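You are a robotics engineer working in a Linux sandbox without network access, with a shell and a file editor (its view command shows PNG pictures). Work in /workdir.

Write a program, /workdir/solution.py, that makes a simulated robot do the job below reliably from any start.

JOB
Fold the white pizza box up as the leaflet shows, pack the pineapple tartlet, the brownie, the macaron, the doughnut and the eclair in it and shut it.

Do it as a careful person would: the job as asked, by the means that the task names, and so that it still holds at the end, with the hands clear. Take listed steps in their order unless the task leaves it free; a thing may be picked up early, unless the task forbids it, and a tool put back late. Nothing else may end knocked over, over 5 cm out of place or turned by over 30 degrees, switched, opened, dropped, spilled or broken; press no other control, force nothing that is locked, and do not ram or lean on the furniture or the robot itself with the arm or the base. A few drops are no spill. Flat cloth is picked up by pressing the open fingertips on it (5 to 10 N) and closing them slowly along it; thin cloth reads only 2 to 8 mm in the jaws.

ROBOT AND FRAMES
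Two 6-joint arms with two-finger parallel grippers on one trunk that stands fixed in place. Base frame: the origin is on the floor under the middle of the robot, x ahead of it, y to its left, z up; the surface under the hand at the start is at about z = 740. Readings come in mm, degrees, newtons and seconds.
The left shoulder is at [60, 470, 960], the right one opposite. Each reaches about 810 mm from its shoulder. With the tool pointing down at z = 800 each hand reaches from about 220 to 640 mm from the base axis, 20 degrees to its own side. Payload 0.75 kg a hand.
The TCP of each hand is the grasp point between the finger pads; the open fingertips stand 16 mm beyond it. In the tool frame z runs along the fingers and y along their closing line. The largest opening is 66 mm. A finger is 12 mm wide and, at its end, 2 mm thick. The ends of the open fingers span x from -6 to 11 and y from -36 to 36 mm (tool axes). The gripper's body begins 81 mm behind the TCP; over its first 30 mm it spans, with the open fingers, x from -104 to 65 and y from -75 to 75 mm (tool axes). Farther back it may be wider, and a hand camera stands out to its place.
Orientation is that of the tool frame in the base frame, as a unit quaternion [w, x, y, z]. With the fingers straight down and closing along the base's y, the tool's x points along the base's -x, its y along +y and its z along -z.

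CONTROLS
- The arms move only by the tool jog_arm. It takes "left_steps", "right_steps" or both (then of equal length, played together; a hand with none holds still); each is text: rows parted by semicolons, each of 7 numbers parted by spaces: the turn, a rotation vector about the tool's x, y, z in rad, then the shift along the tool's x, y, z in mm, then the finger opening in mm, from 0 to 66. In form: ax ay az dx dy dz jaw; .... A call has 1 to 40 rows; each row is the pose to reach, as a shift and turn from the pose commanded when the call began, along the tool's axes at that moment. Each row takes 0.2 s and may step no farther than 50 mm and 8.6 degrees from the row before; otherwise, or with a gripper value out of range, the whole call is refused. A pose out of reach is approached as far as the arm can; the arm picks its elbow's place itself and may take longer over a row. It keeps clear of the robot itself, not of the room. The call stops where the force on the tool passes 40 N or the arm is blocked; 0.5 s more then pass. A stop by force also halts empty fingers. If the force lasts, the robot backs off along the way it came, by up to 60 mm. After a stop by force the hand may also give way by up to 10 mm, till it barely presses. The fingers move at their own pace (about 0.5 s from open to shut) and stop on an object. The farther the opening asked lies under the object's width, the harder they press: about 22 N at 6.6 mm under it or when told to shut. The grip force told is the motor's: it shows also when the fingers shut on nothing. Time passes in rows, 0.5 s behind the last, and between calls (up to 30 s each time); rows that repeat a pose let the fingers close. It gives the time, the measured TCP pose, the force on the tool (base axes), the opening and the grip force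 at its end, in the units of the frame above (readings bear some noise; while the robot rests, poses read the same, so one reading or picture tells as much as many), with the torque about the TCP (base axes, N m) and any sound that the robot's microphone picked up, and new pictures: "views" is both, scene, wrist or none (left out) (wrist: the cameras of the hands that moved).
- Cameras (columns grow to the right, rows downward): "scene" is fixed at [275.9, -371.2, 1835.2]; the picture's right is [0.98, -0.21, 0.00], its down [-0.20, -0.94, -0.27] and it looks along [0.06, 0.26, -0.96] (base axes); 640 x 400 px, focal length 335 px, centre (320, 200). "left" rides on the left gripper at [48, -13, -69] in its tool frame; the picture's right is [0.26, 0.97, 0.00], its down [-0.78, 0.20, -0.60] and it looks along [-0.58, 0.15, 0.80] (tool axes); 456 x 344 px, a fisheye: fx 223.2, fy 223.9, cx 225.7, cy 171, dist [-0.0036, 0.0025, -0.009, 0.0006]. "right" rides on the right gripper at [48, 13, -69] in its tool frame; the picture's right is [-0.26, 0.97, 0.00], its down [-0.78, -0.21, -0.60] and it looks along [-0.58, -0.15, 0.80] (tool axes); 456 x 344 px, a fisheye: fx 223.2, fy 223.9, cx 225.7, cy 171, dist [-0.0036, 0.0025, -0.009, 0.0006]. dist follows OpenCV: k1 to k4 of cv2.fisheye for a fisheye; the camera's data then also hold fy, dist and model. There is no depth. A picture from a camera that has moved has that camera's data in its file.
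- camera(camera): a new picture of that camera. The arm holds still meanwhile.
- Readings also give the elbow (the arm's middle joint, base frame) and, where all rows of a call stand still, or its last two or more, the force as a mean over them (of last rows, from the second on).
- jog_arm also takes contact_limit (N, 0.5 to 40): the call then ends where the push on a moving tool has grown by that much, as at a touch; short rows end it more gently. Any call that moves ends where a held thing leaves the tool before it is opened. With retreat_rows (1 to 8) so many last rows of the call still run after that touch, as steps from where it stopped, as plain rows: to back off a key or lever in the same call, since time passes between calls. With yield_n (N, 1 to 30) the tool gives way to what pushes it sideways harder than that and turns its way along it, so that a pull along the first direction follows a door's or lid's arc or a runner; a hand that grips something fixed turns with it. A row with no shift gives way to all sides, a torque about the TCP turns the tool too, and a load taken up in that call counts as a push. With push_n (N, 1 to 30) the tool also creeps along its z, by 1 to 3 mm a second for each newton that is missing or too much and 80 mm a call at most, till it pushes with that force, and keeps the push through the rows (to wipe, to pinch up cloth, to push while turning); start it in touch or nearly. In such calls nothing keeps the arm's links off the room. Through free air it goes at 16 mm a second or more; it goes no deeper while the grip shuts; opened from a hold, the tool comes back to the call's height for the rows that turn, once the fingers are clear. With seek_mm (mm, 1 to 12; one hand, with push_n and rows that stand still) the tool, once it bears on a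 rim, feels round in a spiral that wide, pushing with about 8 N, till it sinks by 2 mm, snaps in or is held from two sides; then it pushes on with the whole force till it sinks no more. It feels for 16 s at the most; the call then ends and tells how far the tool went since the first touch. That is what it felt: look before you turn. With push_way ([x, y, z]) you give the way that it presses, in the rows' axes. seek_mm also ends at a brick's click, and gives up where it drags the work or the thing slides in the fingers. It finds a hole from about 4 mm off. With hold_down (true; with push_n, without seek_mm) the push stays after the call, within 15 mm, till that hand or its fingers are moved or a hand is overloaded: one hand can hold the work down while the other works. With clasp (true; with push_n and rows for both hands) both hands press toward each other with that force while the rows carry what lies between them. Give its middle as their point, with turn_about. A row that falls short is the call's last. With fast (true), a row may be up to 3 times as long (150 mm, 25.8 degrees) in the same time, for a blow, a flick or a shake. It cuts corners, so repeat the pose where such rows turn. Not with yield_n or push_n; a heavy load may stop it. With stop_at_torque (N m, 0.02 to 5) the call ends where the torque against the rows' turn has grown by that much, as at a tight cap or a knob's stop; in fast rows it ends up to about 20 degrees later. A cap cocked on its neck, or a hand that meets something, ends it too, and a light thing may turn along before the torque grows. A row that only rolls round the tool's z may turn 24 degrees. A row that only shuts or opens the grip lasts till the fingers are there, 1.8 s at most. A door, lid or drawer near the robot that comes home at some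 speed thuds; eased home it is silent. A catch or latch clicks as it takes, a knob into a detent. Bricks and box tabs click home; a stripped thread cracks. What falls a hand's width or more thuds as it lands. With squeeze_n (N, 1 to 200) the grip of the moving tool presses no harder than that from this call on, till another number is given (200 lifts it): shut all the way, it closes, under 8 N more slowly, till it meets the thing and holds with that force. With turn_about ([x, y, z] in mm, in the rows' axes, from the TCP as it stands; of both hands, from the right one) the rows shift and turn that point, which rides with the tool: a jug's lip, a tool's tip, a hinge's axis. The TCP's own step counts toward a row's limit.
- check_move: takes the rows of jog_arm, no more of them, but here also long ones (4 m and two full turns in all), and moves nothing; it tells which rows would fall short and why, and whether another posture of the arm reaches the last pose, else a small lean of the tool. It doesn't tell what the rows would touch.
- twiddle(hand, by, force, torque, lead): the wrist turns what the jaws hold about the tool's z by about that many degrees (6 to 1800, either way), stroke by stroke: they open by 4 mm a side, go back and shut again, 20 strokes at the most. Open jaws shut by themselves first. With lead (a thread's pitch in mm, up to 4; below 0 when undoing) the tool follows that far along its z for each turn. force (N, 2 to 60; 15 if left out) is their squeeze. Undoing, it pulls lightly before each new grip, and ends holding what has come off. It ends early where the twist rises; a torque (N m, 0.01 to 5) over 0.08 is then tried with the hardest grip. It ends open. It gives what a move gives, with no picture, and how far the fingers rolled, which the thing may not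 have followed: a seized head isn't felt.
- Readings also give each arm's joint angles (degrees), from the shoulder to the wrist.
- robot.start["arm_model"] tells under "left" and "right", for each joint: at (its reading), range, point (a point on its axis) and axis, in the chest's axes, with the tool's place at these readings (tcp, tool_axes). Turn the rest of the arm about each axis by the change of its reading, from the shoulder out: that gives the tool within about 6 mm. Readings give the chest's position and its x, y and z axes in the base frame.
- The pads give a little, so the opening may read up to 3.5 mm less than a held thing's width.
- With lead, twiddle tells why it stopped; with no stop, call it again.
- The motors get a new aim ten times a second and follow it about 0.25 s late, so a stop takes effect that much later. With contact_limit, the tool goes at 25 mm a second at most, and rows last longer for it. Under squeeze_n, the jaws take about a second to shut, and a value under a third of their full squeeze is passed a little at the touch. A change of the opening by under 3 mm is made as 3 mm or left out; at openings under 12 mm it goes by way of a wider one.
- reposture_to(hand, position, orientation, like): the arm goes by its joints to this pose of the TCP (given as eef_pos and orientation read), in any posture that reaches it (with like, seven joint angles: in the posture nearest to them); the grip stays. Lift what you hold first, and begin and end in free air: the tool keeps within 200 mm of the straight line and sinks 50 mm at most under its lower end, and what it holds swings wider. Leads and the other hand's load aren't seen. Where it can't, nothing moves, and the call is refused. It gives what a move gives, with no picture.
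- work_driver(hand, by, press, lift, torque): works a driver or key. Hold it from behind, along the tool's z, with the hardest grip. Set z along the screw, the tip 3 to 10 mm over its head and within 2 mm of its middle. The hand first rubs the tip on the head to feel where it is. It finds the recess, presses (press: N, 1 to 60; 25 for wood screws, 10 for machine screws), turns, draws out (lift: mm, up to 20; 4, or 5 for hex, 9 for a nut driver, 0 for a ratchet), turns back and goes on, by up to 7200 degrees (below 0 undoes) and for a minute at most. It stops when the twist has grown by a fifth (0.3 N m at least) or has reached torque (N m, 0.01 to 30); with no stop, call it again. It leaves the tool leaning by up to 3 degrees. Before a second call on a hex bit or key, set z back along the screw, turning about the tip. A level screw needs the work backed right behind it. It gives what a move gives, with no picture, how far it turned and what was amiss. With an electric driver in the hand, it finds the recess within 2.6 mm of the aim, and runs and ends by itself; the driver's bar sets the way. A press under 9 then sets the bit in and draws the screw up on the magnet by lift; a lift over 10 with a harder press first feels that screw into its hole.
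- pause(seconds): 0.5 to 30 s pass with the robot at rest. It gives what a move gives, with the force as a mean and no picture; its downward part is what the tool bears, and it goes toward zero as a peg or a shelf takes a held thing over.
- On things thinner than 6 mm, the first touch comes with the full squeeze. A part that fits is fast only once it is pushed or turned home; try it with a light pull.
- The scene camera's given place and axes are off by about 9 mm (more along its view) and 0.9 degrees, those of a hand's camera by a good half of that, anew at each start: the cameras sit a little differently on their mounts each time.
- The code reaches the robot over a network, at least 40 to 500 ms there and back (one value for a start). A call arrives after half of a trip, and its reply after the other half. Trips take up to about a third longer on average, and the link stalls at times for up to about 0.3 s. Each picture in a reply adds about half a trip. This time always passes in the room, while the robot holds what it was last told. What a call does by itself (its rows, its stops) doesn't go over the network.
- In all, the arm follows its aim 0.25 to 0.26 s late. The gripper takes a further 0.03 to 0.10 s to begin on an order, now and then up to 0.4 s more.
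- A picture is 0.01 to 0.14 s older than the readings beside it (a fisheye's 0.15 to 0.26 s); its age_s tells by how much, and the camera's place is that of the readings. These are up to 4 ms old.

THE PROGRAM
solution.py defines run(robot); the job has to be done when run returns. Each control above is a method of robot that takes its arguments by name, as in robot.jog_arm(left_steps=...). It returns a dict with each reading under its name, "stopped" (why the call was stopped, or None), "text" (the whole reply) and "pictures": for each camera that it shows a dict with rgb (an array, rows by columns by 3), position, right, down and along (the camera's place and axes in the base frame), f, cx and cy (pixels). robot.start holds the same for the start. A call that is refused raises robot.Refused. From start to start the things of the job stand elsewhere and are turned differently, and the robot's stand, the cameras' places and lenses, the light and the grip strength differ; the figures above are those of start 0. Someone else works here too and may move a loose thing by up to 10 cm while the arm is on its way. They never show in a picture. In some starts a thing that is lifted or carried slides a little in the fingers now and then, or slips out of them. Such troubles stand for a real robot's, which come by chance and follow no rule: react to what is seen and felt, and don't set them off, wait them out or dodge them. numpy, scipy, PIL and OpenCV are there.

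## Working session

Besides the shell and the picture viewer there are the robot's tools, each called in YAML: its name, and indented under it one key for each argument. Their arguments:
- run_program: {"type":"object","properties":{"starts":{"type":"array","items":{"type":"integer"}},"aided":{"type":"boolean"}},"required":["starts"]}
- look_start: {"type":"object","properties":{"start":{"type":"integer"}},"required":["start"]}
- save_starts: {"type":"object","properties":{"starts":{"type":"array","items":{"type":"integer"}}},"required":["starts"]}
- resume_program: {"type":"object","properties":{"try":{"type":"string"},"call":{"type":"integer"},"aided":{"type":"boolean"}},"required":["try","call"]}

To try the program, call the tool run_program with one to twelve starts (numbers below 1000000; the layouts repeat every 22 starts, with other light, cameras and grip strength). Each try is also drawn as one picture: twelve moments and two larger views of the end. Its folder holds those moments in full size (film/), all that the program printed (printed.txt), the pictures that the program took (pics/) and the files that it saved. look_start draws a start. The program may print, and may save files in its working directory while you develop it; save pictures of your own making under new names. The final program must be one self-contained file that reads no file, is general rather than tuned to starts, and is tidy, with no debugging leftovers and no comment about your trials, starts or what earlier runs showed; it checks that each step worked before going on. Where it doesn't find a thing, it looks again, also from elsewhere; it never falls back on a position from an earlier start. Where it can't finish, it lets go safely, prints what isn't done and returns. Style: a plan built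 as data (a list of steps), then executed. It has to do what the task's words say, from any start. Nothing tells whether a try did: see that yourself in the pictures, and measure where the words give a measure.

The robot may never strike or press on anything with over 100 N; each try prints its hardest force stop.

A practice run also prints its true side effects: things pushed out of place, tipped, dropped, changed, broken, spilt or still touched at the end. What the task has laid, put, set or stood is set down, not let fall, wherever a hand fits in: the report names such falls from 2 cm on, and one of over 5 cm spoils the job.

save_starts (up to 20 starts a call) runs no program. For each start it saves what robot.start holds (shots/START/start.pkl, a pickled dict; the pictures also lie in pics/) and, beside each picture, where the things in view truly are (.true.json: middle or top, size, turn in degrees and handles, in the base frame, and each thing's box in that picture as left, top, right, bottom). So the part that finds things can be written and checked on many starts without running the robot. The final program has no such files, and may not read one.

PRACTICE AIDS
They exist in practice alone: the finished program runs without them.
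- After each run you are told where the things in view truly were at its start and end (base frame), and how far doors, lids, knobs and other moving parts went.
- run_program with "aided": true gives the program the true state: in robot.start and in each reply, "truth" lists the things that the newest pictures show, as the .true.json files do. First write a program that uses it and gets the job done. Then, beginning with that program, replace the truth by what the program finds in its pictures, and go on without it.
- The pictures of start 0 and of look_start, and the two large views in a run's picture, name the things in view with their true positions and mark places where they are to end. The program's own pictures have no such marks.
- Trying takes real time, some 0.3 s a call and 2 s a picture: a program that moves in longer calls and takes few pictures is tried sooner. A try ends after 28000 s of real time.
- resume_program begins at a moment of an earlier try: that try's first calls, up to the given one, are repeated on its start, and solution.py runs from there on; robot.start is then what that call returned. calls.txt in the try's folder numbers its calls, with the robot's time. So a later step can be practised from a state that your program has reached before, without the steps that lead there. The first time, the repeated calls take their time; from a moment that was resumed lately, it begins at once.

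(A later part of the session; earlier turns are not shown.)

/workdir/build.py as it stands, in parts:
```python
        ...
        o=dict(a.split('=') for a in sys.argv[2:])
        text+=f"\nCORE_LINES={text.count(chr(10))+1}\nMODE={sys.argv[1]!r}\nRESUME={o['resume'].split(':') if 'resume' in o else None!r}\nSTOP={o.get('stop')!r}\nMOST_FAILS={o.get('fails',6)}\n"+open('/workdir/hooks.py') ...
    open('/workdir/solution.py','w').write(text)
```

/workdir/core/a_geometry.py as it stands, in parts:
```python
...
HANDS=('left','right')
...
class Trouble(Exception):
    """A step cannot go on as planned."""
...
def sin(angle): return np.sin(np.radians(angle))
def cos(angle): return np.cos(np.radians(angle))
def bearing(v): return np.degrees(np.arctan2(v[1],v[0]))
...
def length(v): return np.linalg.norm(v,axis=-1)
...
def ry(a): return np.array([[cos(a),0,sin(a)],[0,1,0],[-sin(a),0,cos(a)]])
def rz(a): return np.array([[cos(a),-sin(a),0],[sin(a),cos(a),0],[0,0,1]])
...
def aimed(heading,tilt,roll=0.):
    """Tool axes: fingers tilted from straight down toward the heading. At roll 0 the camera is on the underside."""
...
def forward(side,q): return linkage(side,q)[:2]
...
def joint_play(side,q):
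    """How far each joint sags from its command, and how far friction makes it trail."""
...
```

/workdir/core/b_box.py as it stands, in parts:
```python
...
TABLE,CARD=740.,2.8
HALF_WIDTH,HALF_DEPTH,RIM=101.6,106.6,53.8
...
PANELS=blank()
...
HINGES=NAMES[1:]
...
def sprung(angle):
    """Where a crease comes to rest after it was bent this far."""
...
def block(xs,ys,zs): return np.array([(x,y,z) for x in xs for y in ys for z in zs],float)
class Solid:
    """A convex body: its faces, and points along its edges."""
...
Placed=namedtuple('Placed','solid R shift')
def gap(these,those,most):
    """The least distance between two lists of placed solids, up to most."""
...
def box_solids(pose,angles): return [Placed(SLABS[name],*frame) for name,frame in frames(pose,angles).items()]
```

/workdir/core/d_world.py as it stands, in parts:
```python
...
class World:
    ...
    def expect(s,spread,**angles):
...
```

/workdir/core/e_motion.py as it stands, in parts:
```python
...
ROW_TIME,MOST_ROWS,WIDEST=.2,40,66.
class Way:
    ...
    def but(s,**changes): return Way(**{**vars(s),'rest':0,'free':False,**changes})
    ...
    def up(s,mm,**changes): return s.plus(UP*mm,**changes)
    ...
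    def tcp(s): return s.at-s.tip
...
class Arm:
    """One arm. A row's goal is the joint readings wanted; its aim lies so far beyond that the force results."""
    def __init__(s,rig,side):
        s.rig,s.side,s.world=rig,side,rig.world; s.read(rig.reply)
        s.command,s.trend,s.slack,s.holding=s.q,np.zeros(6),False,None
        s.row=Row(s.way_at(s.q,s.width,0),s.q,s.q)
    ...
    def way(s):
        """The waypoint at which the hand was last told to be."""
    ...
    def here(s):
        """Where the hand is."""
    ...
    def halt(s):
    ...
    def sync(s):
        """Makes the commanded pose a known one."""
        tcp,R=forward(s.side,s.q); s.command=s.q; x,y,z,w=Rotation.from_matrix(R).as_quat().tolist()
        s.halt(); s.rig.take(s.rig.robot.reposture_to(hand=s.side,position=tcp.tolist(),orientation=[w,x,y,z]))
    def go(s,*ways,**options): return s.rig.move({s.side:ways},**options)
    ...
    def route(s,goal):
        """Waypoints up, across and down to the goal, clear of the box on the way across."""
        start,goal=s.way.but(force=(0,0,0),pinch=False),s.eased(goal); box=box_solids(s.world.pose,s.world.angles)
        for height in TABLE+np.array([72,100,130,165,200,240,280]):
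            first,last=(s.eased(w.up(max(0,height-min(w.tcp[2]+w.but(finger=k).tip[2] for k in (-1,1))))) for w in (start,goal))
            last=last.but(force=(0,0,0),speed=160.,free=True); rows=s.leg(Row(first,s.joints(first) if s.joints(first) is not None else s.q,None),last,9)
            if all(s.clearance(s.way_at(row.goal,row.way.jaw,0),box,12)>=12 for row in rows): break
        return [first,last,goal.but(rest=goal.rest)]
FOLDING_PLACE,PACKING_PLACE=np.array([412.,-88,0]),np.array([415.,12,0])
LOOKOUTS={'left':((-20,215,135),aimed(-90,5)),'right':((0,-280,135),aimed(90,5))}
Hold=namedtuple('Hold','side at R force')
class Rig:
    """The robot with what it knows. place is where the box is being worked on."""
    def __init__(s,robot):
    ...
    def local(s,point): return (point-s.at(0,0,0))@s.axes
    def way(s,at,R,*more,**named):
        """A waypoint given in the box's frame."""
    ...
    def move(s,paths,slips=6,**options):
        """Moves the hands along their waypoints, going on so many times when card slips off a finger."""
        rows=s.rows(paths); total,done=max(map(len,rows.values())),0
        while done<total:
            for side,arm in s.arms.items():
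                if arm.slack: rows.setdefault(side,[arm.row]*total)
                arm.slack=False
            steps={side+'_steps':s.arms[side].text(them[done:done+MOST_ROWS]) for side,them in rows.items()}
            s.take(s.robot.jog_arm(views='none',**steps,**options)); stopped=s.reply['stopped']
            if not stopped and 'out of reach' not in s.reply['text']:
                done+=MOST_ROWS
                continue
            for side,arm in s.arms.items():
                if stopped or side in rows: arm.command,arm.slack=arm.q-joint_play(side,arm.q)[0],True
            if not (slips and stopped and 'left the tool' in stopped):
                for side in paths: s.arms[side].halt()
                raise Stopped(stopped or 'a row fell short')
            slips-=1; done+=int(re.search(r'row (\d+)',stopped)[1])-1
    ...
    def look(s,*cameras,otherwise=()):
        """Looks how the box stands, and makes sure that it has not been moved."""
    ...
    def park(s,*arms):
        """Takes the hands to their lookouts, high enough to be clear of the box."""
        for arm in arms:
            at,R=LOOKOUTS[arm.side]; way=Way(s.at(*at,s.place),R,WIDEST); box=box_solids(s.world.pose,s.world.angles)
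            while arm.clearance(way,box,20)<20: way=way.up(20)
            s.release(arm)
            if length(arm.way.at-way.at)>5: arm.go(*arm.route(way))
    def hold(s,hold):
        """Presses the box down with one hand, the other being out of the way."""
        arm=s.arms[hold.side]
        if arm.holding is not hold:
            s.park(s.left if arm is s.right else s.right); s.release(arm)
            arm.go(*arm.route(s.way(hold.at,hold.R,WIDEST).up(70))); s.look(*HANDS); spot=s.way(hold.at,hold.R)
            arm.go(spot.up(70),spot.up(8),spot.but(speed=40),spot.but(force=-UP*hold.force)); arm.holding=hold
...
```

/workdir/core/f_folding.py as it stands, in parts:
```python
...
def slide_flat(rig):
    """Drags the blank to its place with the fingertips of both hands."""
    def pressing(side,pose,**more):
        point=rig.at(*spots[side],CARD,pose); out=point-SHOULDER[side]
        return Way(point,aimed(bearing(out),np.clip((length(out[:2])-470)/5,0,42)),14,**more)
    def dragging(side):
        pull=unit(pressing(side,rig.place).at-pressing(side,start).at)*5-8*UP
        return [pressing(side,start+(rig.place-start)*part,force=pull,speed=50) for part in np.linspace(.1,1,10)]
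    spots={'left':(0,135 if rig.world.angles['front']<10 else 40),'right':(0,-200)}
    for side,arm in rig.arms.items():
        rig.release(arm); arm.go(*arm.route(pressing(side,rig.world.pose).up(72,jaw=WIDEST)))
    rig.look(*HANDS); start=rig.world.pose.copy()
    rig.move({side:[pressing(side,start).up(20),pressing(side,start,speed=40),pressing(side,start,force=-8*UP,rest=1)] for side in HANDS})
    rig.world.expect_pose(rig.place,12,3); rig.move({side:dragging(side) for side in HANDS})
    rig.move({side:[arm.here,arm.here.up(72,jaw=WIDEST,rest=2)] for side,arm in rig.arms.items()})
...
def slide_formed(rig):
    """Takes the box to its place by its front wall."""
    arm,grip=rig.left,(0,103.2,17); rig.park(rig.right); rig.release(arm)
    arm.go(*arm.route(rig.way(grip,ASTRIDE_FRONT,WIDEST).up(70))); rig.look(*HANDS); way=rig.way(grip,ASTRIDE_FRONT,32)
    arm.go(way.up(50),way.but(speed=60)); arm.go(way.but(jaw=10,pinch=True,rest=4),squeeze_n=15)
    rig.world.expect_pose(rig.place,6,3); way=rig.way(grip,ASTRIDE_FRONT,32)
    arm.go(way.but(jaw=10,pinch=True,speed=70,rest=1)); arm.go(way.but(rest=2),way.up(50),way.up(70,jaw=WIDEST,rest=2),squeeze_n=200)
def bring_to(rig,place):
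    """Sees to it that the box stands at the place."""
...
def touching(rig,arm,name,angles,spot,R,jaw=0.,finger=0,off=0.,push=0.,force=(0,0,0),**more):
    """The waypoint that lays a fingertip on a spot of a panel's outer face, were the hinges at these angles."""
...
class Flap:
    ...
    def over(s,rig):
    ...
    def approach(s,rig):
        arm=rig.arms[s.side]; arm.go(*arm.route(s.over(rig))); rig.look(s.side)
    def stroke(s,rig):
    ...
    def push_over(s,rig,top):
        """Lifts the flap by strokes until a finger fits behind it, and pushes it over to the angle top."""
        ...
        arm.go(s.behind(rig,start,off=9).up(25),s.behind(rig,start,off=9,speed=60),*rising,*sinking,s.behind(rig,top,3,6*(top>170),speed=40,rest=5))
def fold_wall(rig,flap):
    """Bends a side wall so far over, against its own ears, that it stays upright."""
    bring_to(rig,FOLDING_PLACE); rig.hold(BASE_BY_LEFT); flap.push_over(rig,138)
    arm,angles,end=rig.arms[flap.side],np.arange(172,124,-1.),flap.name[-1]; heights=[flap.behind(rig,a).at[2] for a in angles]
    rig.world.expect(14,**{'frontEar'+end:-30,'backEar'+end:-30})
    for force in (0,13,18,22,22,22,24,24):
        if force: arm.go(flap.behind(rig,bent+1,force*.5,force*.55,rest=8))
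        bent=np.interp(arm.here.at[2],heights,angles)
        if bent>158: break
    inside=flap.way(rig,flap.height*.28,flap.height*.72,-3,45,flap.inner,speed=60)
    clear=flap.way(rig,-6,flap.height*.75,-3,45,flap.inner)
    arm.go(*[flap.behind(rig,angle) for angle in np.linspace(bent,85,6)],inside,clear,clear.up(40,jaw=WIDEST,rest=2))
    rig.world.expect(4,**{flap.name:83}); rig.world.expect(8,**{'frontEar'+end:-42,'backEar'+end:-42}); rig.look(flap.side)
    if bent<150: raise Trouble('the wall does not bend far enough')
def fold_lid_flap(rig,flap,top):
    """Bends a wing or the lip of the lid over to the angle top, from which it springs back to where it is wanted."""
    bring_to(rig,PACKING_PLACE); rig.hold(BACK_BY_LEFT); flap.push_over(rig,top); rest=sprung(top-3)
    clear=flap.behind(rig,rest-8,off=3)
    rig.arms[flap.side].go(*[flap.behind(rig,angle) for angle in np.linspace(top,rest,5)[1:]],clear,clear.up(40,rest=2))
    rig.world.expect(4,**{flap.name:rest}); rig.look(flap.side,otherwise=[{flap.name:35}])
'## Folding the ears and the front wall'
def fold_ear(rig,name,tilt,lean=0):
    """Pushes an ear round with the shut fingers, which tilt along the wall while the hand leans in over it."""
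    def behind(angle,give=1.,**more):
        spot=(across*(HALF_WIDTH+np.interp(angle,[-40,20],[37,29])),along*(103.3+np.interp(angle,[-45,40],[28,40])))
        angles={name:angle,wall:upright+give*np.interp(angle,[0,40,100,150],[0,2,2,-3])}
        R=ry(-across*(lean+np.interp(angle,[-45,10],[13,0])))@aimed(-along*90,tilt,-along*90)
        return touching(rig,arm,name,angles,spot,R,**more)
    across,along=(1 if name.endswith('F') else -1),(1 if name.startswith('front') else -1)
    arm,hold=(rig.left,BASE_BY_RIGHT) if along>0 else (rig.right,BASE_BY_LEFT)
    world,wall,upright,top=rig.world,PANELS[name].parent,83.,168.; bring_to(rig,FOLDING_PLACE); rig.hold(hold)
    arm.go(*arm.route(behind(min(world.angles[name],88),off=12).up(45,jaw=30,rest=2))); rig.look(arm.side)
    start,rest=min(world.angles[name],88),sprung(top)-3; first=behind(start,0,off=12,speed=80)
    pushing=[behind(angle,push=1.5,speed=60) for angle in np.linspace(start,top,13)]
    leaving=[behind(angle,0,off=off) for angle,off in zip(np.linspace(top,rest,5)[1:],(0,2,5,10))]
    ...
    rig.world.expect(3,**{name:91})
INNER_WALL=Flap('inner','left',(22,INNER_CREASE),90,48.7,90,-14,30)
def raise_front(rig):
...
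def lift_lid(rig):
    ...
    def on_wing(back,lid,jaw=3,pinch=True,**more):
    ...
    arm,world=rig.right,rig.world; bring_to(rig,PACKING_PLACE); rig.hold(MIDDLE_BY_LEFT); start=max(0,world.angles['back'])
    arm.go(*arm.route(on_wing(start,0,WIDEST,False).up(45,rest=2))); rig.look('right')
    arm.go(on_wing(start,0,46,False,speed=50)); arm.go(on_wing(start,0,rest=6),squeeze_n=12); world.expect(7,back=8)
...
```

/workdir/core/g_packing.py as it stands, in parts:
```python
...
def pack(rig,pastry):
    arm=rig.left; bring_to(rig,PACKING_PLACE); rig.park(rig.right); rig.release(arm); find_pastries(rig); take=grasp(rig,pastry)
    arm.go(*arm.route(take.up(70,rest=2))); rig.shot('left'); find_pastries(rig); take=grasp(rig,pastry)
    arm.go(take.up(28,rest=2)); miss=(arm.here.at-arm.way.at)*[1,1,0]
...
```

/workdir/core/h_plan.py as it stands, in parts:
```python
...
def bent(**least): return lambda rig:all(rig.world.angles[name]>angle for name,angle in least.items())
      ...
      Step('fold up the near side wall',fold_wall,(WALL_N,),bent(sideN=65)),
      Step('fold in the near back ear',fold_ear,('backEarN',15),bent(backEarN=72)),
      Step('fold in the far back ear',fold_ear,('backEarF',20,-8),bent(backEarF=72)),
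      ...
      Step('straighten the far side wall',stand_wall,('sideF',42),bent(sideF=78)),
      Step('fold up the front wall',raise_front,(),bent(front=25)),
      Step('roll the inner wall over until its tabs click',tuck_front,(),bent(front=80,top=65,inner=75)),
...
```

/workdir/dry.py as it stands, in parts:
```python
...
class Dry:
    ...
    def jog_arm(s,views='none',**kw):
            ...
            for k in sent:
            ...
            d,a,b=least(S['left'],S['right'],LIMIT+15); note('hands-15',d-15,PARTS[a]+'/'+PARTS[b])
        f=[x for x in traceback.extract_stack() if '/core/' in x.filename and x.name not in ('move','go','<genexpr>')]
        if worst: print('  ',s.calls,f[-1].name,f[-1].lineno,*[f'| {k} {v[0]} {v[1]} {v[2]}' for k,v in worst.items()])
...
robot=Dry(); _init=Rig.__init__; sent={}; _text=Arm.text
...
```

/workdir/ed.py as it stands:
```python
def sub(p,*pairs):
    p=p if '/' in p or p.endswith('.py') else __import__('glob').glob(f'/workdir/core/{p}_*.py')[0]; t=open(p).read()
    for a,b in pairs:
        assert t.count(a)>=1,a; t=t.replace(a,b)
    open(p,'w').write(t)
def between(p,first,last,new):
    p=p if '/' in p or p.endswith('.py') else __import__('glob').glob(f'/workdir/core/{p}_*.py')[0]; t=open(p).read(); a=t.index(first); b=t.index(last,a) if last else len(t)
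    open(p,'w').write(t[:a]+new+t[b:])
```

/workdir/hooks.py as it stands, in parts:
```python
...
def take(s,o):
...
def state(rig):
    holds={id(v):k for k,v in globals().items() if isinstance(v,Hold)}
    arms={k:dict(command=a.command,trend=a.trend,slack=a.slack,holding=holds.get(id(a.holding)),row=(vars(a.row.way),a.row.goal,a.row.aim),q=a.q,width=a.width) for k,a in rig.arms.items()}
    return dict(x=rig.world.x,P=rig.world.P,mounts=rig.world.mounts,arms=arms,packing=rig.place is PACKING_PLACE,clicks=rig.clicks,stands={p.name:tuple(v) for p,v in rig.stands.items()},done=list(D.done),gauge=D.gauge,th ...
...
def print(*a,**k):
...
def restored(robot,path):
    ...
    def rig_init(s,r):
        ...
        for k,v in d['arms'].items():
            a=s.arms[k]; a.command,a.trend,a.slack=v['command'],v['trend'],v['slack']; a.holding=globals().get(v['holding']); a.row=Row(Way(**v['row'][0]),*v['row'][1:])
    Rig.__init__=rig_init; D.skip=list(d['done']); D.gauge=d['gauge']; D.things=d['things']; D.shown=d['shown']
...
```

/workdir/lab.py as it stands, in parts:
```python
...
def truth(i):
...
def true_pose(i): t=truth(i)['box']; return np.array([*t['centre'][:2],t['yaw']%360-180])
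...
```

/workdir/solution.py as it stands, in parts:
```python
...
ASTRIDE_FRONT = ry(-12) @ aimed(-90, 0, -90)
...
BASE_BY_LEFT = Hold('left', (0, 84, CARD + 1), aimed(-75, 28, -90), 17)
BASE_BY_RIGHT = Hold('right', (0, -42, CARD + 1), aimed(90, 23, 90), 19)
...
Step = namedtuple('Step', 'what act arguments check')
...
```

```bash
cd /workdir
cat > /tmp/e.py <<'E'
from ed import *
sub('e',
("s.command,s.trend,s.slack,s.holding=s.q,np.zeros(6),False,None","s.command,s.trend,s.holding=s.q,np.zeros(6),None; s.slack,s.unsure=False,True"),
("tcp,R=forward(s.side,s.q); s.command=s.q; x,y,z,w=Rotation.from_matrix(R).as_quat().tolist()\n        s.halt(); s.rig.take(s.rig.robot.reposture_to(hand=s.side,position=tcp.tolist(),orientation=[w,x,y,z]))",
 "command=s.q-joint_play(s.side,s.q)[0]; tcp,R=forward(s.side,command); x,y,z,w=Rotation.from_matrix(R).as_quat().tolist()\n        s.halt(); s.rig.take(s.rig.robot.reposture_to(hand=s.side,position=tcp.tolist(),orientation=[w,x,y,z])); s.command,s.unsure=command,False"),
("        return [first,last,goal.but(rest=goal.rest)]\n",
 """        return [first,last,goal.but(rest=goal.rest)]
    def travel(s,goal):
        \"\"\"Goes to a waypoint in free air, and makes sure of the commanded pose there if a stop has blurred it.\"\"\"
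        s.go(*s.route(goal))
        if s.unsure: s.sync(); s.go(goal.up(8),goal)
"""),
("arm.command,arm.slack=arm.q-joint_play(side,arm.q)[0],True","arm.command=arm.q-joint_play(side,arm.q)[0]; arm.slack=arm.unsure=True"),
("if length(arm.way.at-way.at)>5: arm.go(*arm.route(way))","if length(arm.way.at-way.at)>5: arm.travel(way)"),
("arm.go(*arm.route(s.way(hold.at,hold.R,WIDEST).up(70)))","arm.travel(s.way(hold.at,hold.R,WIDEST).up(70))"),
)
sub('f',
("arm.go(*arm.route(pressing(side,rig.world.pose).up(72,jaw=WIDEST)))","arm.travel(pressing(side,rig.world.pose).up(72,jaw=WIDEST))"),
("arm.go(*arm.route(rig.way(grip,ASTRIDE_FRONT,WIDEST).up(70)))","arm.travel(rig.way(grip,ASTRIDE_FRONT,WIDEST).up(70))"),
("arm=rig.arms[s.side]; arm.go(*arm.route(s.over(rig))); rig.look(s.side)","rig.arms[s.side].travel(s.over(rig)); rig.look(s.side)"),
("arm.go(*arm.route(on_wing(start,0,WIDEST,False).up(45,rest=2)))","arm.travel(on_wing(start,0,WIDEST,False).up(45,rest=2))"),
)
between('f',"def fold_wall(","def fold_lid_flap(",'''def fold_wall(rig,flap):
    """Bends a side wall so far over, against its own ears, that it stays upright."""
    def resting(wall,ear): return {flap.name:wall,'frontEar'+flap.name[-1]:ear,'backEar'+flap.name[-1]:ear}
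    arm,world=rig.arms[flap.side],rig.world; bring_to(rig,FOLDING_PLACE); rig.hold(BASE_BY_LEFT); flap.push_over(rig,138)
    world.expect(14,**resting(80,-25))
    for force in (0,13,18,22,22,22,24,24):
        if force: arm.go(flap.behind(rig,bent+1,force*.5,force*.55,rest=8))
        u,_,z=rig.local(arm.here.at); bent=bearing([abs(u)-HALF_WIDTH,z-CARD/2])+1.5
        if bent>157: break
    inside=flap.way(rig,flap.height*.28,flap.height*.72,-3,45,flap.inner,speed=60)
    clear=flap.way(rig,-6,flap.height*.75,-3,45,flap.inner)
    arm.go(*[flap.behind(rig,angle) for angle in np.linspace(bent,85,6)],inside,clear,clear.up(40,jaw=WIDEST,rest=2))
    world.expect(6,**resting(82,-37)); rig.look(*HANDS,otherwise=[resting(68,-8)])
    if world.angles[flap.name]<76: raise Trouble('the wall springs back too far')
''')
between('f',"def fold_ear(","INNER_WALL=",'''class Corner:
    """A corner of the box, and the hand that works astride of its side wall and ear, tilted along the wall."""
    def __init__(s,ear,tilt=28):
        s.ear,s.wall,s.tilt=ear,PANELS[ear].parent,tilt; s.across,s.along=np.sign(PANELS[ear].pivot[:2]).astype(int)
        s.side,s.hold=('left',BASE_BY_RIGHT) if s.along>0 else ('right',BASE_BY_LEFT); s.outer=s.across*s.along
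    def axes(s,inward=0.): return ry(-s.across*inward)@aimed(-s.along*90,s.tilt)
def lean_wall(rig,corner,goal):
    """Pushes a side wall to the angle goal. Within the play of its crease, from 83 to 93 degrees, it stays so."""
    def astride(angle,face=0,**more):
        u=corner.across*(HALF_WIDTH+38*cos(angle)+face*CARD/2)
        return rig.way((u,corner.along*62,CARD/2+38*sin(angle)),corner.axes(),40,face*corner.outer,**more)
    arm,start,rest=rig.arms[corner.side],rig.world.angles[corner.wall],np.clip(goal,83,92)
    bring_to(rig,FOLDING_PLACE); rig.hold(corner.hold); arm.travel(astride(start).up(38))
    arm.go(astride(start),astride(goal,np.sign(goal-rest),speed=50,rest=2),astride(rest),astride(rest).up(45,rest=2))
    rig.world.expect(3,**{corner.wall:rest}); rig.look(arm.side)
def fold_ear(rig,corner):
    """Pushes an ear round with one finger, low down and far out, so that its wall does not lean in and jam it."""
    def behind(angle,**more):
        height,reach=np.interp(angle,[60,130],[12,20]),np.interp(angle,[60,130],[46,42])
        spot=(corner.across*(HALF_WIDTH+height),corner.along*(103.3+reach))
        angles={corner.ear:angle,corner.wall:upright+np.interp(angle,[100,150],[0,-3])}
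        R=corner.axes(np.interp(angle,[-30,0,60,130],[3,-4,-4,18]))
        return touching(rig,arm,corner.ear,angles,spot,R,np.interp(angle,[60,120],[60,14]),corner.outer,**more)
    arm,world,top=rig.arms[corner.side],rig.world,168.
    if world.angles[corner.wall]>88 and world.angles[corner.ear]<45: lean_wall(rig,corner,68)
    bring_to(rig,FOLDING_PLACE); rig.hold(corner.hold); upright=np.clip(world.angles[corner.wall],80,92)
    arm.travel(behind(min(world.angles[corner.ear],88),off=12).up(60,rest=2)); rig.look(arm.side)
    start,rest=min(world.angles[corner.ear],88),sprung(top)-3; first=behind(start,off=12,speed=80)
    pushing=[behind(angle,push=1.5,speed=60) for angle in np.linspace(start,top,13)]
    leaving=[behind(angle,off=off) for angle,off in zip(np.linspace(top,rest,5)[1:],(0,2,5,10))]
    world.expect(35,**{corner.ear:40}); world.expect(5,**{corner.wall:upright})
    arm.go(first.up(50),first,*pushing,pushing[-1].but(rest=4)); arm.go(*leaving,leaving[-1].up(60,jaw=50,rest=2))
    world.expect(5,**{corner.ear:90}); rig.look(arm.side,otherwise=[{corner.ear:angle} for angle in (-40,10,55)])
''')
between('h',"      Step('fold in the near back ear'","      Step('fold up the front wall'","""      Step('fold in the near back ear',fold_ear,(BACK_N,),bent(backEarN=72)),
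      Step('fold in the far back ear',fold_ear,(BACK_F,),bent(backEarF=72)),
      Step('fold in the near front ear',fold_ear,(FRONT_N,),bent(frontEarN=72)),
      Step('straighten the near side wall',lean_wall,(FRONT_N,96),bent(sideN=78)),
      Step('fold in the far front ear',fold_ear,(FRONT_F,),bent(frontEarF=72)),
      Step('straighten the far side wall',lean_wall,(FRONT_F,96),bent(sideF=78)),
""")
sub('h',("PLAN=[","BACK_N,BACK_F,FRONT_N,FRONT_F=Corner('backEarN'),Corner('backEarF'),Corner('frontEarN'),Corner('frontEarF',35)\nPLAN=["))
sub('g',("arm.go(*arm.route(take.up(70,rest=2)))","arm.travel(take.up(70,rest=2))"))
sub('hooks.py',("slack=a.slack,","slack=a.slack,unsure=a.unsure,"),("a.holding=globals()","a.unsure=v.get('unsure',False); a.holding=globals()"),("not in ('move','go',","not in ('move','go','travel',"))
E
python /tmp/e.py; cat dry.py | cut -c1-260; python dry.py 10 2>&1 | tail -40
```

```text
"""python dry.py LAYOUT [limit] [f] : runs the core on ideal arms with a box that does as expected; prints small gaps."""
exec(open("/workdir/lab.py").read())
import traceback
LAY=int(sys.argv[1]); LIMIT=float(sys.argv[2]) if len(sys.argv)>2 else 8; FING='f' in sys.argv[3:]; ONLY=[a[5:] for a in sys.argv if a.startswith('only=')]
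SHIFT=[np.array(eval(a[6:])) for a in sys.argv if a.startswith('shift=')]
if SHIFT: FOLDING_PLACE+=SHIFT[0]; PACKING_PLACE+=SHIFT[0]
FOREARM_SOLID=Solid(block((0,300),(-32,32),(-30,30)),12.); PARTS=['finger+','finger-','rail','wrist','mount','camera','forearm']
def solids(side,q,jaw):
    p,R,pts,ax=linkage(side,q); w=Way(p,R,jaw); w=w.plus(w.tip); x=unit(pts[3]-pts[2]); y=ax[2]*JOINT_SIGNS[side][2]
    return finger_solids(w)+palm_solids(w)+[Placed(FOREARM_SOLID,np.array([x,y,np.cross(x,y)]).T,pts[2])]
def least(A,B,most):
    return min(((gap([a],[b],most),i,j) for i,a in enumerate(A) for j,b in enumerate(B)),key=lambda t:t[0])
class Dry:
    class Refused(Exception): pass
    def __init__(s): s.start=start(LAY); s.t=0; s.calls=0; s.pics=0
    def reply(s):
        o=dict(s.start,t=s.t,stopped=None,text='heard: click' if any(f.name=='tuck_front' for f in traceback.extract_stack()) and s.rig.left.row.way.pinch+(s.rig.left.row.way.jaw==20) else '',pictures={})
        for k,a in s.rig.arms.items():
            q=a.row.goal
            if k=='right' and any(f.name=='fold_wall' for f in traceback.extract_stack()) and a.row.way.force[2]<-8 and not a.row.way.pinch and a.row.way.jaw==45: w=a.way.up(-4); q=a.world.readings(k,w.tcp,w.R)
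            o[k+'_joint angles']=list(np.insert(q,2,0)); o[k+'_eef_pos']=list(forward(k,q)[0]); o[k+'_width']=max(a.row.way.jaw,0)
        return o
    def jog_arm(s,views='none',**kw):
        rig=s.rig; W=rig.world; worst={}; n=max(len(v) for v in sent.values()); box=box_solids(W.pose,W.angles); s.calls+=1; s.t+=n*.2+.8
        def note(key,d,what):
            if d<LIMIT and (key not in worst or d<worst[key][0]): worst[key]=(round(float(d)),what,f'{i}/{n}')
        for i in (list(range(0,n,2))+[n-1] if not ONLY or any(f.name in ONLY for f in traceback.extract_stack()) else []):
            S={k:solids(k,(sent[k][i] if k in sent else a.row).goal,(sent[k][i] if k in sent else a.row).way.jaw) for k,a in rig.arms.items()}
            for k in sent:
                row=sent[k][i]; aim=solids(k,row.aim,row.way.jaw)
                d,a,b=least(aim,FURNITURE[1:],LIMIT+18); note(k+' platform-18',d-18,PARTS[a])
                d,a,b=least(S[k],FURNITURE[:1],LIMIT); note(k+' leaflet',d,PARTS[a])
                note(k+' table',min((x.points@R.T+t)[:,2].min() for x,R,t in S[k][2:])-TABLE,'')
                d,a,b=least(S[k][2:],box,LIMIT); note(k+' body',d,PARTS[a+2]+'/'+NAMES[b])
                if FING:
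                    for j,nm in enumerate(NAMES):
                        d,a,b=least(S[k][:2],box[j:j+1],4)
                        if d<4: note(k+' '+nm,d,PARTS[a])
                note(k+' q3aim-17',row.aim[2]-17,''); note(k+' q5aim',min(row.aim[4]-5,134-row.aim[4]),''); note(k+' q2',78-row.aim[1],'')
            d,a,b=least(S['left'],S['right'],LIMIT+15); note('hands-15',d-15,PARTS[a]+'/'+PARTS[b])
        f=[x for x in traceback.extract_stack() if '/core/' in x.filename and x.name not in ('move','go','<genexpr>')]
        if worst: print('  ',s.calls,f[-1].name,f[-1].lineno,*[f'| {k} {v[0]} {v[1]} {v[2]}' for k,v in worst.items()])
        sent.clear(); return s.reply()
    def camera(s,camera): s.pics+=1; return dict(pictures={camera:s.start['pictures'][camera]})
    def __getattr__(s,k): return lambda **kw:s.reply()
robot=Dry(); _init=Rig.__init__; sent={}; _text=Arm.text
def init(s,r): _init(s,r); robot.rig=s
Rig.__init__=init
def text(s,rows): sent[s.side]=rows; return _text(s,rows)
Arm.text=text
Rig.shot=lambda s,camera:(robot.camera(camera),Shot(camera,None,None))[1]
World.see_fingers=lambda *a:None
World.find=lambda *a,**k:True
def found(s,*a): s.expect_pose(true_pose(LAY),1,1); return True
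World.search=found
def find_pastries(rig,*a):
    for p in PASTRIES:
        t=truth(LAY)[p.name]; rig.stands.setdefault(p,Stand(np.r_[t['centre'][:2],744.],t['yaw']+90))
_attempt=attempt
def attempt(rig,step):
    if not ONLY: print(step.what,round(robot.t))
    return _attempt(rig,step)
run(robot); print(LAY,'time',round(robot.t),'calls',robot.calls,'pics',robot.pics,'cpu',round(time.process_time()))
find the box 0
fold up the far side wall 14
   19 stroke 87 | hands-15 6 rail/mount 14/15
   20 stroke 88 | hands-15 5 rail/mount 4/18
fold up the near side wall 96
fold in the near back ear 157
fold in the far back ear 175
fold in the near front ear 188
   53 hold 180 | right body 7 camera/backEarN 6/17
straighten the near side wall 218
fold in the far front ear 223
   60 fold_ear 159 | left body 2 camera/frontEarF 30/36
straighten the far side wall 237
fold up the front wall 243
roll the inner wall over until its tabs click 273
   73 roll_front 186 | left body -7 camera/inner 22/23
   74 tuck_front 193 | left body -10 camera/inner 2/7
   75 tuck_front 194 | left body -17 camera/inner 5/6
   76 tuck_front 197 | left body -17 camera/inner 11/12 | hands-15 6 rail/rail 6/12
   77 tuck_front 197 | left body -17 camera/inner 11/12 | hands-15 6 rail/rail 6/12
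   78 tuck_front 197 | left body -17 camera/inner 11/12 | hands-15 6 rail/rail 6/12
   79 tuck_front 199 | left body -16 camera/inner 0/4
fold the near wing of the lid 302
fold the far wing of the lid 374
fold the lip of the lid 419
lift the lid off the table 459
fold up the back wall with the lid 500
   135 push_lid 227 | right body 7 rail/lip 14/19
pack the pineapple tartlet 521
pack the brownie 542
pack the macaron 561
pack the doughnut 578
pack the eclair 596
shut the lid 616
   172 push_lid 227 | right body -2 rail/lip 12/20
   175 swing_lid_over 245 | right body 0 forearm/lip 5/6
   177 shut_lid 251 | right body -32 wrist/lid 6/15
   181 shut_lid 256 | right body -18 mount/lid 0/2
The box is folded, packed and shut.
10 time 668 calls 183 pics 80 cpu 8
```

```bash
cd /workdir; for sh in "[0,0,0]" "[-8,0,3]" "[8,5,-3]"; do echo $sh; python dry.py 10 8 f only=fold_ear only=lean_wall shift=$sh | cut -c1-230; done; python dry.py 0 8 only=fold_ear only=lean_wall | cut -c1-200; python - <<'E'
from lab import *
for i in range(22):
    T=truth(i); p=true_pose(i); t=T['tray'] if 'tray' in T else [v for k,v in T.items() if 'tray' in k][0]
    tray=[Placed(Solid(block((-t['size'][0]/2,t['size'][0]/2),(-t['size'][1]/2,t['size'][1]/2),(0,12))),rz(t['yaw']),np.r_[t['centre'][:2],740])]
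    ang={h:0 for h in HINGES}
    print(i,p,t['size'],[round(gap(box_solids(p+(FOLDING_PLACE-p)*k,ang),tray,99)) for k in (0,.25,.5,.75,1)])
E
```

```text
[0,0,0]
   45 fold_ear 159 | right backEarN -9 finger- 4/36 | right back -1 finger- 4/36
   48 fold_ear 159 | right backEarF -9 finger+ 4/35 | right back -1 finger+ 4/35
   50 release 166 | left base 0 finger+ 8/9
   53 hold 180 | right body 7 camera/backEarN 6/17 | right base 0 finger- 6/17
   55 fold_ear 159 | left frontEarN -9 finger+ 4/36 | left front -1 finger+ 4/36
   58 lean_wall 141 | left sideN -1 finger- 4/11
   60 fold_ear 159 | left frontEarF -9 finger- 4/36 | left front -1 finger- 4/36 | left body 2 camera/frontEarF 30/36 | left sideF 3 finger+ 30/36
   63 lean_wall 141 | left sideF -2 finger+ 4/11
The box is folded, packed and shut.
10 time 668 calls 183 pics 80 cpu 5
[-8,0,3]
   45 fold_ear 159 | right backEarN -9 finger- 4/35 | right back -1 finger- 4/35
   48 fold_ear 159 | right backEarF -9 finger+ 4/36 | right back -1 finger+ 4/36
   50 release 166 | left base 0 finger+ 8/9
   53 hold 180 | right body 7 camera/backEarN 6/17 | right base 0 finger- 6/17
   55 fold_ear 159 | left frontEarN -9 finger+ 4/35 | left front -1 finger+ 4/35
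   58 lean_wall 141 | left sideN -1 finger- 4/11
   60 fold_ear 159 | left frontEarF -9 finger- 4/36 | left front -1 finger- 4/36 | left body 2 camera/frontEarF 30/36 | left sideF 3 finger+ 30/36
   63 lean_wall 141 | left sideF -2 finger+ 4/11
The box is folded, packed and shut.
10 time 669 calls 183 pics 80 cpu 5
[8,5,-3]
   45 fold_ear 159 | right backEarN -9 finger- 4/35 | right back -1 finger- 4/35
   48 fold_ear 159 | right backEarF -9 finger+ 4/35 | right back -1 finger+ 4/35
   50 release 166 | left base 0 finger+ 8/9
   53 hold 180 | right body 7 camera/backEarN 6/17 | right base 0 finger- 6/17
   55 fold_ear 159 | left frontEarN -9 finger+ 4/35 | left front -1 finger+ 4/35
   58 lean_wall 141 | left sideN -1 finger- 4/11
   60 fold_ear 159 | left frontEarF -9 finger- 4/36 | left front -1 finger- 4/36 | left body 2 camera/frontEarF 30/36 | left sideF 3 finger+ 30/36
   63 lean_wall 141 | left sideF -2 finger+ 4/11
The box is folded, packed and shut.
10 time 670 calls 183 pics 80 cpu 5
   53 hold 180 | right body 7 camera/backEarN 6/17
   60 fold_ear 159 | left body 2 camera/frontEarF 30/36
The box is folded, packed and shut.
0 time 667 calls 183 pics 80 cpu 5
0 [ 472. -190.   -1.] [200.0, 250.0, 12.0] [99, 79, 57, 36, 14]
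1 [431. -83. -17.] [200.0, 250.0, 12.0] [61, 62, 62, 60, 56]
2 [441. -81.  -6.] [200.0, 250.0, 12.0] [48, 49, 53, 57, 58]Traceback (most recent call last):
  File "<stdin>", line 3, in <module>
IndexError: list index out of range
```

```bash
cd /workdir; python - <<'E'
from ed import *
sub('f',("np.interp(angle,[60,130],[12,20])","np.interp(angle,[-30,10,60,130],[20,13,12,20])"),("[3,-4,-4,18]","[1,-4,-4,18]"))
E
python dry.py 10 8 f only=fold_ear shift=[-8,0,3] | cut -c1-200; python - <<'E'
from lab import *
for i in range(22):
    T=truth(i); p=true_pose(i); c=[k for k in T if 'tray' in k]
    if not c: print(i,list(T)); continue
    t=T[c[0]]
    tray=[Placed(Solid(block((-t['size'][0]/2,t['size'][0]/2),(-t['size'][1]/2,t['size'][1]/2),(0,12))),rz(t['yaw']),np.r_[t['centre'][:2],740])]
    ang={h:0 for h in HINGES}
    print(i,p,t['centre'][:2],t['yaw'],[round(gap(box_solids(p+(FOLDING_PLACE-p)*k,ang),tray,99)) for k in (0,.5,1)])
E
grep -n -E "slide_flat:1130|CORRECT" runs/060_start0/log.txt | cut -c1-200
```

```text
   45 fold_ear 159 | right backEarN -7 finger- 4/35
   48 fold_ear 159 | right backEarF -7 finger+ 4/36
   50 release 166 | left base 0 finger+ 8/9
   53 hold 180 | right body 7 camera/backEarN 6/17 | right base 0 finger- 6/17
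   55 fold_ear 159 | left frontEarN -8 finger+ 4/36
   60 fold_ear 159 | left frontEarF -7 finger- 4/35 | left body 2 camera/frontEarF 30/35 | left sideF 3 finger+ 30/35
The box is folded, packed and shut.
10 time 669 calls 183 pics 80 cpu 5
0 [ 472. -190.   -1.] [406.0, 286.0] 167.0 [99, 57, 14]
1 [431. -83. -17.] [432.0, 352.0] 58.0 [61, 62, 56]
2 [441. -81.  -6.] [448.0, 323.0] 68.0 [48, 53, 58]
3 ['box', 'pineapple tartlet', 'box inside', 'brownie', 'macaron', 'doughnut', 'eclair', 'box right front ear', 'box front wall', 'box wall top', 'box inner wall', 'box right side', 'box left front ear', 'box left side', 'box right back ear', 'box back wall']
4 [ 383. -135.  -29.] [413.0, 320.0] 17.0 [62, 50, 38]
5 [ 423. -127.  -24.] [345.0, 307.0] -90.0 [77, 73, 82]
6 [ 371. -109.    3.] [407.0, 319.0] -105.0 [79, 72, 61]
7 [410. -76. -28.] [424.0, 312.0] -161.0 [16, 12, 29]
8 [ 409. -105.  -38.] [401.0, 308.0] -138.0 [33, 14, 17]
9 [496. -24.   7.] [411.0, 311.0] 89.0 [12, 46, 84]
10 [426. -47.  -4.] [417.0, 338.0] -76.0 [37, 62, 82]
11 ['box', 'pineapple tartlet', 'box inside', 'brownie', 'macaron', 'doughnut', 'eclair', 'box right side', 'box right front ear', 'box right back ear', 'box front wall', 'box wall top', 'box back wall', 'box inner wall', 'box left side', 'box left front ear']
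12 [364. -58.  13.] [393.0, 333.0] -166.0 [34, 47, 58]
13 [428. -79. -17.] [443.0, 324.0] 165.0 [50, 52, 50]
14 [ 362. -108.   -1.] [388.0, 312.0] -4.0 [77, 65, 53]
15 [451. -61. -11.] [417.0, 304.0] 14.0 [3, 11, 28]
16 [ 394. -139.    1.] [453.0, 297.0] 90.0 [99, 96, 72]
17 [406. -76.   3.] [457.0, 339.0] -40.0 [28, 34, 39]
18 [ 470. -120.    7.] [463.0, 282.0] -103.0 [50, 41, 37]
19 [ 438. -189.   16.] [418.0, 280.0] 84.0 [99, 75, 42]
20 [435. -40.  17.] [461.0, 319.0] -103.0 [18, 39, 68]
21 [406. -97.  31.] [415.0, 312.0] 57.0 [49, 22, 25]
15:#20 t35 slide_flat:1130 |l -2,136,4 off -2,1,1 w15/14 F 8,-11,0 |r -5,-195,2 off -5,5,-1 w14/14 F 10,4,-3 P422,-100,2
22:#29 t49 slide_flat:1130 |l -1,138,4 off -1,3,1 w14/14 F 6,-11,0 |r -4,-198,2 off -4,2,0 w14/14 F 11,4,-2 P413,-88,0
58:#67 t148 slide_flat:1130 |l 1,136,3 off 1,1,1 w14/14 F 8,-2,13 |r -1,-202,2 off -1,-2,0 w14/14 F -14,-6,10 P401,-89,-6
65:#76 t162 slide_flat:1130 |l 1,135,3 off 1,0,0 w14/14 F 5,2,13 |r -1,-201,2 off -1,-1,-1 w14/14 F -13,-5,9 P404,-89,-4
108:#120 t280 slide_flat:1130 |l 0,135,3 off 0,0,0 w15/14 F 0,8,16 |r -2,-202,2 off -2,-2,0 w14/14 F 12,4,3 P417,-91,0
133:#147 t339 slide_flat:1130 |l -3,133,3 off -3,-2,0 w14/14 F -2,11,17 |r -2,-202,3 off -2,-2,0 w15/14 F 13,4,0 P420,-93,4
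```

```bash
cd /workdir; python build.py fix+p fails=3
```

```text
1724 lines; long: []
```

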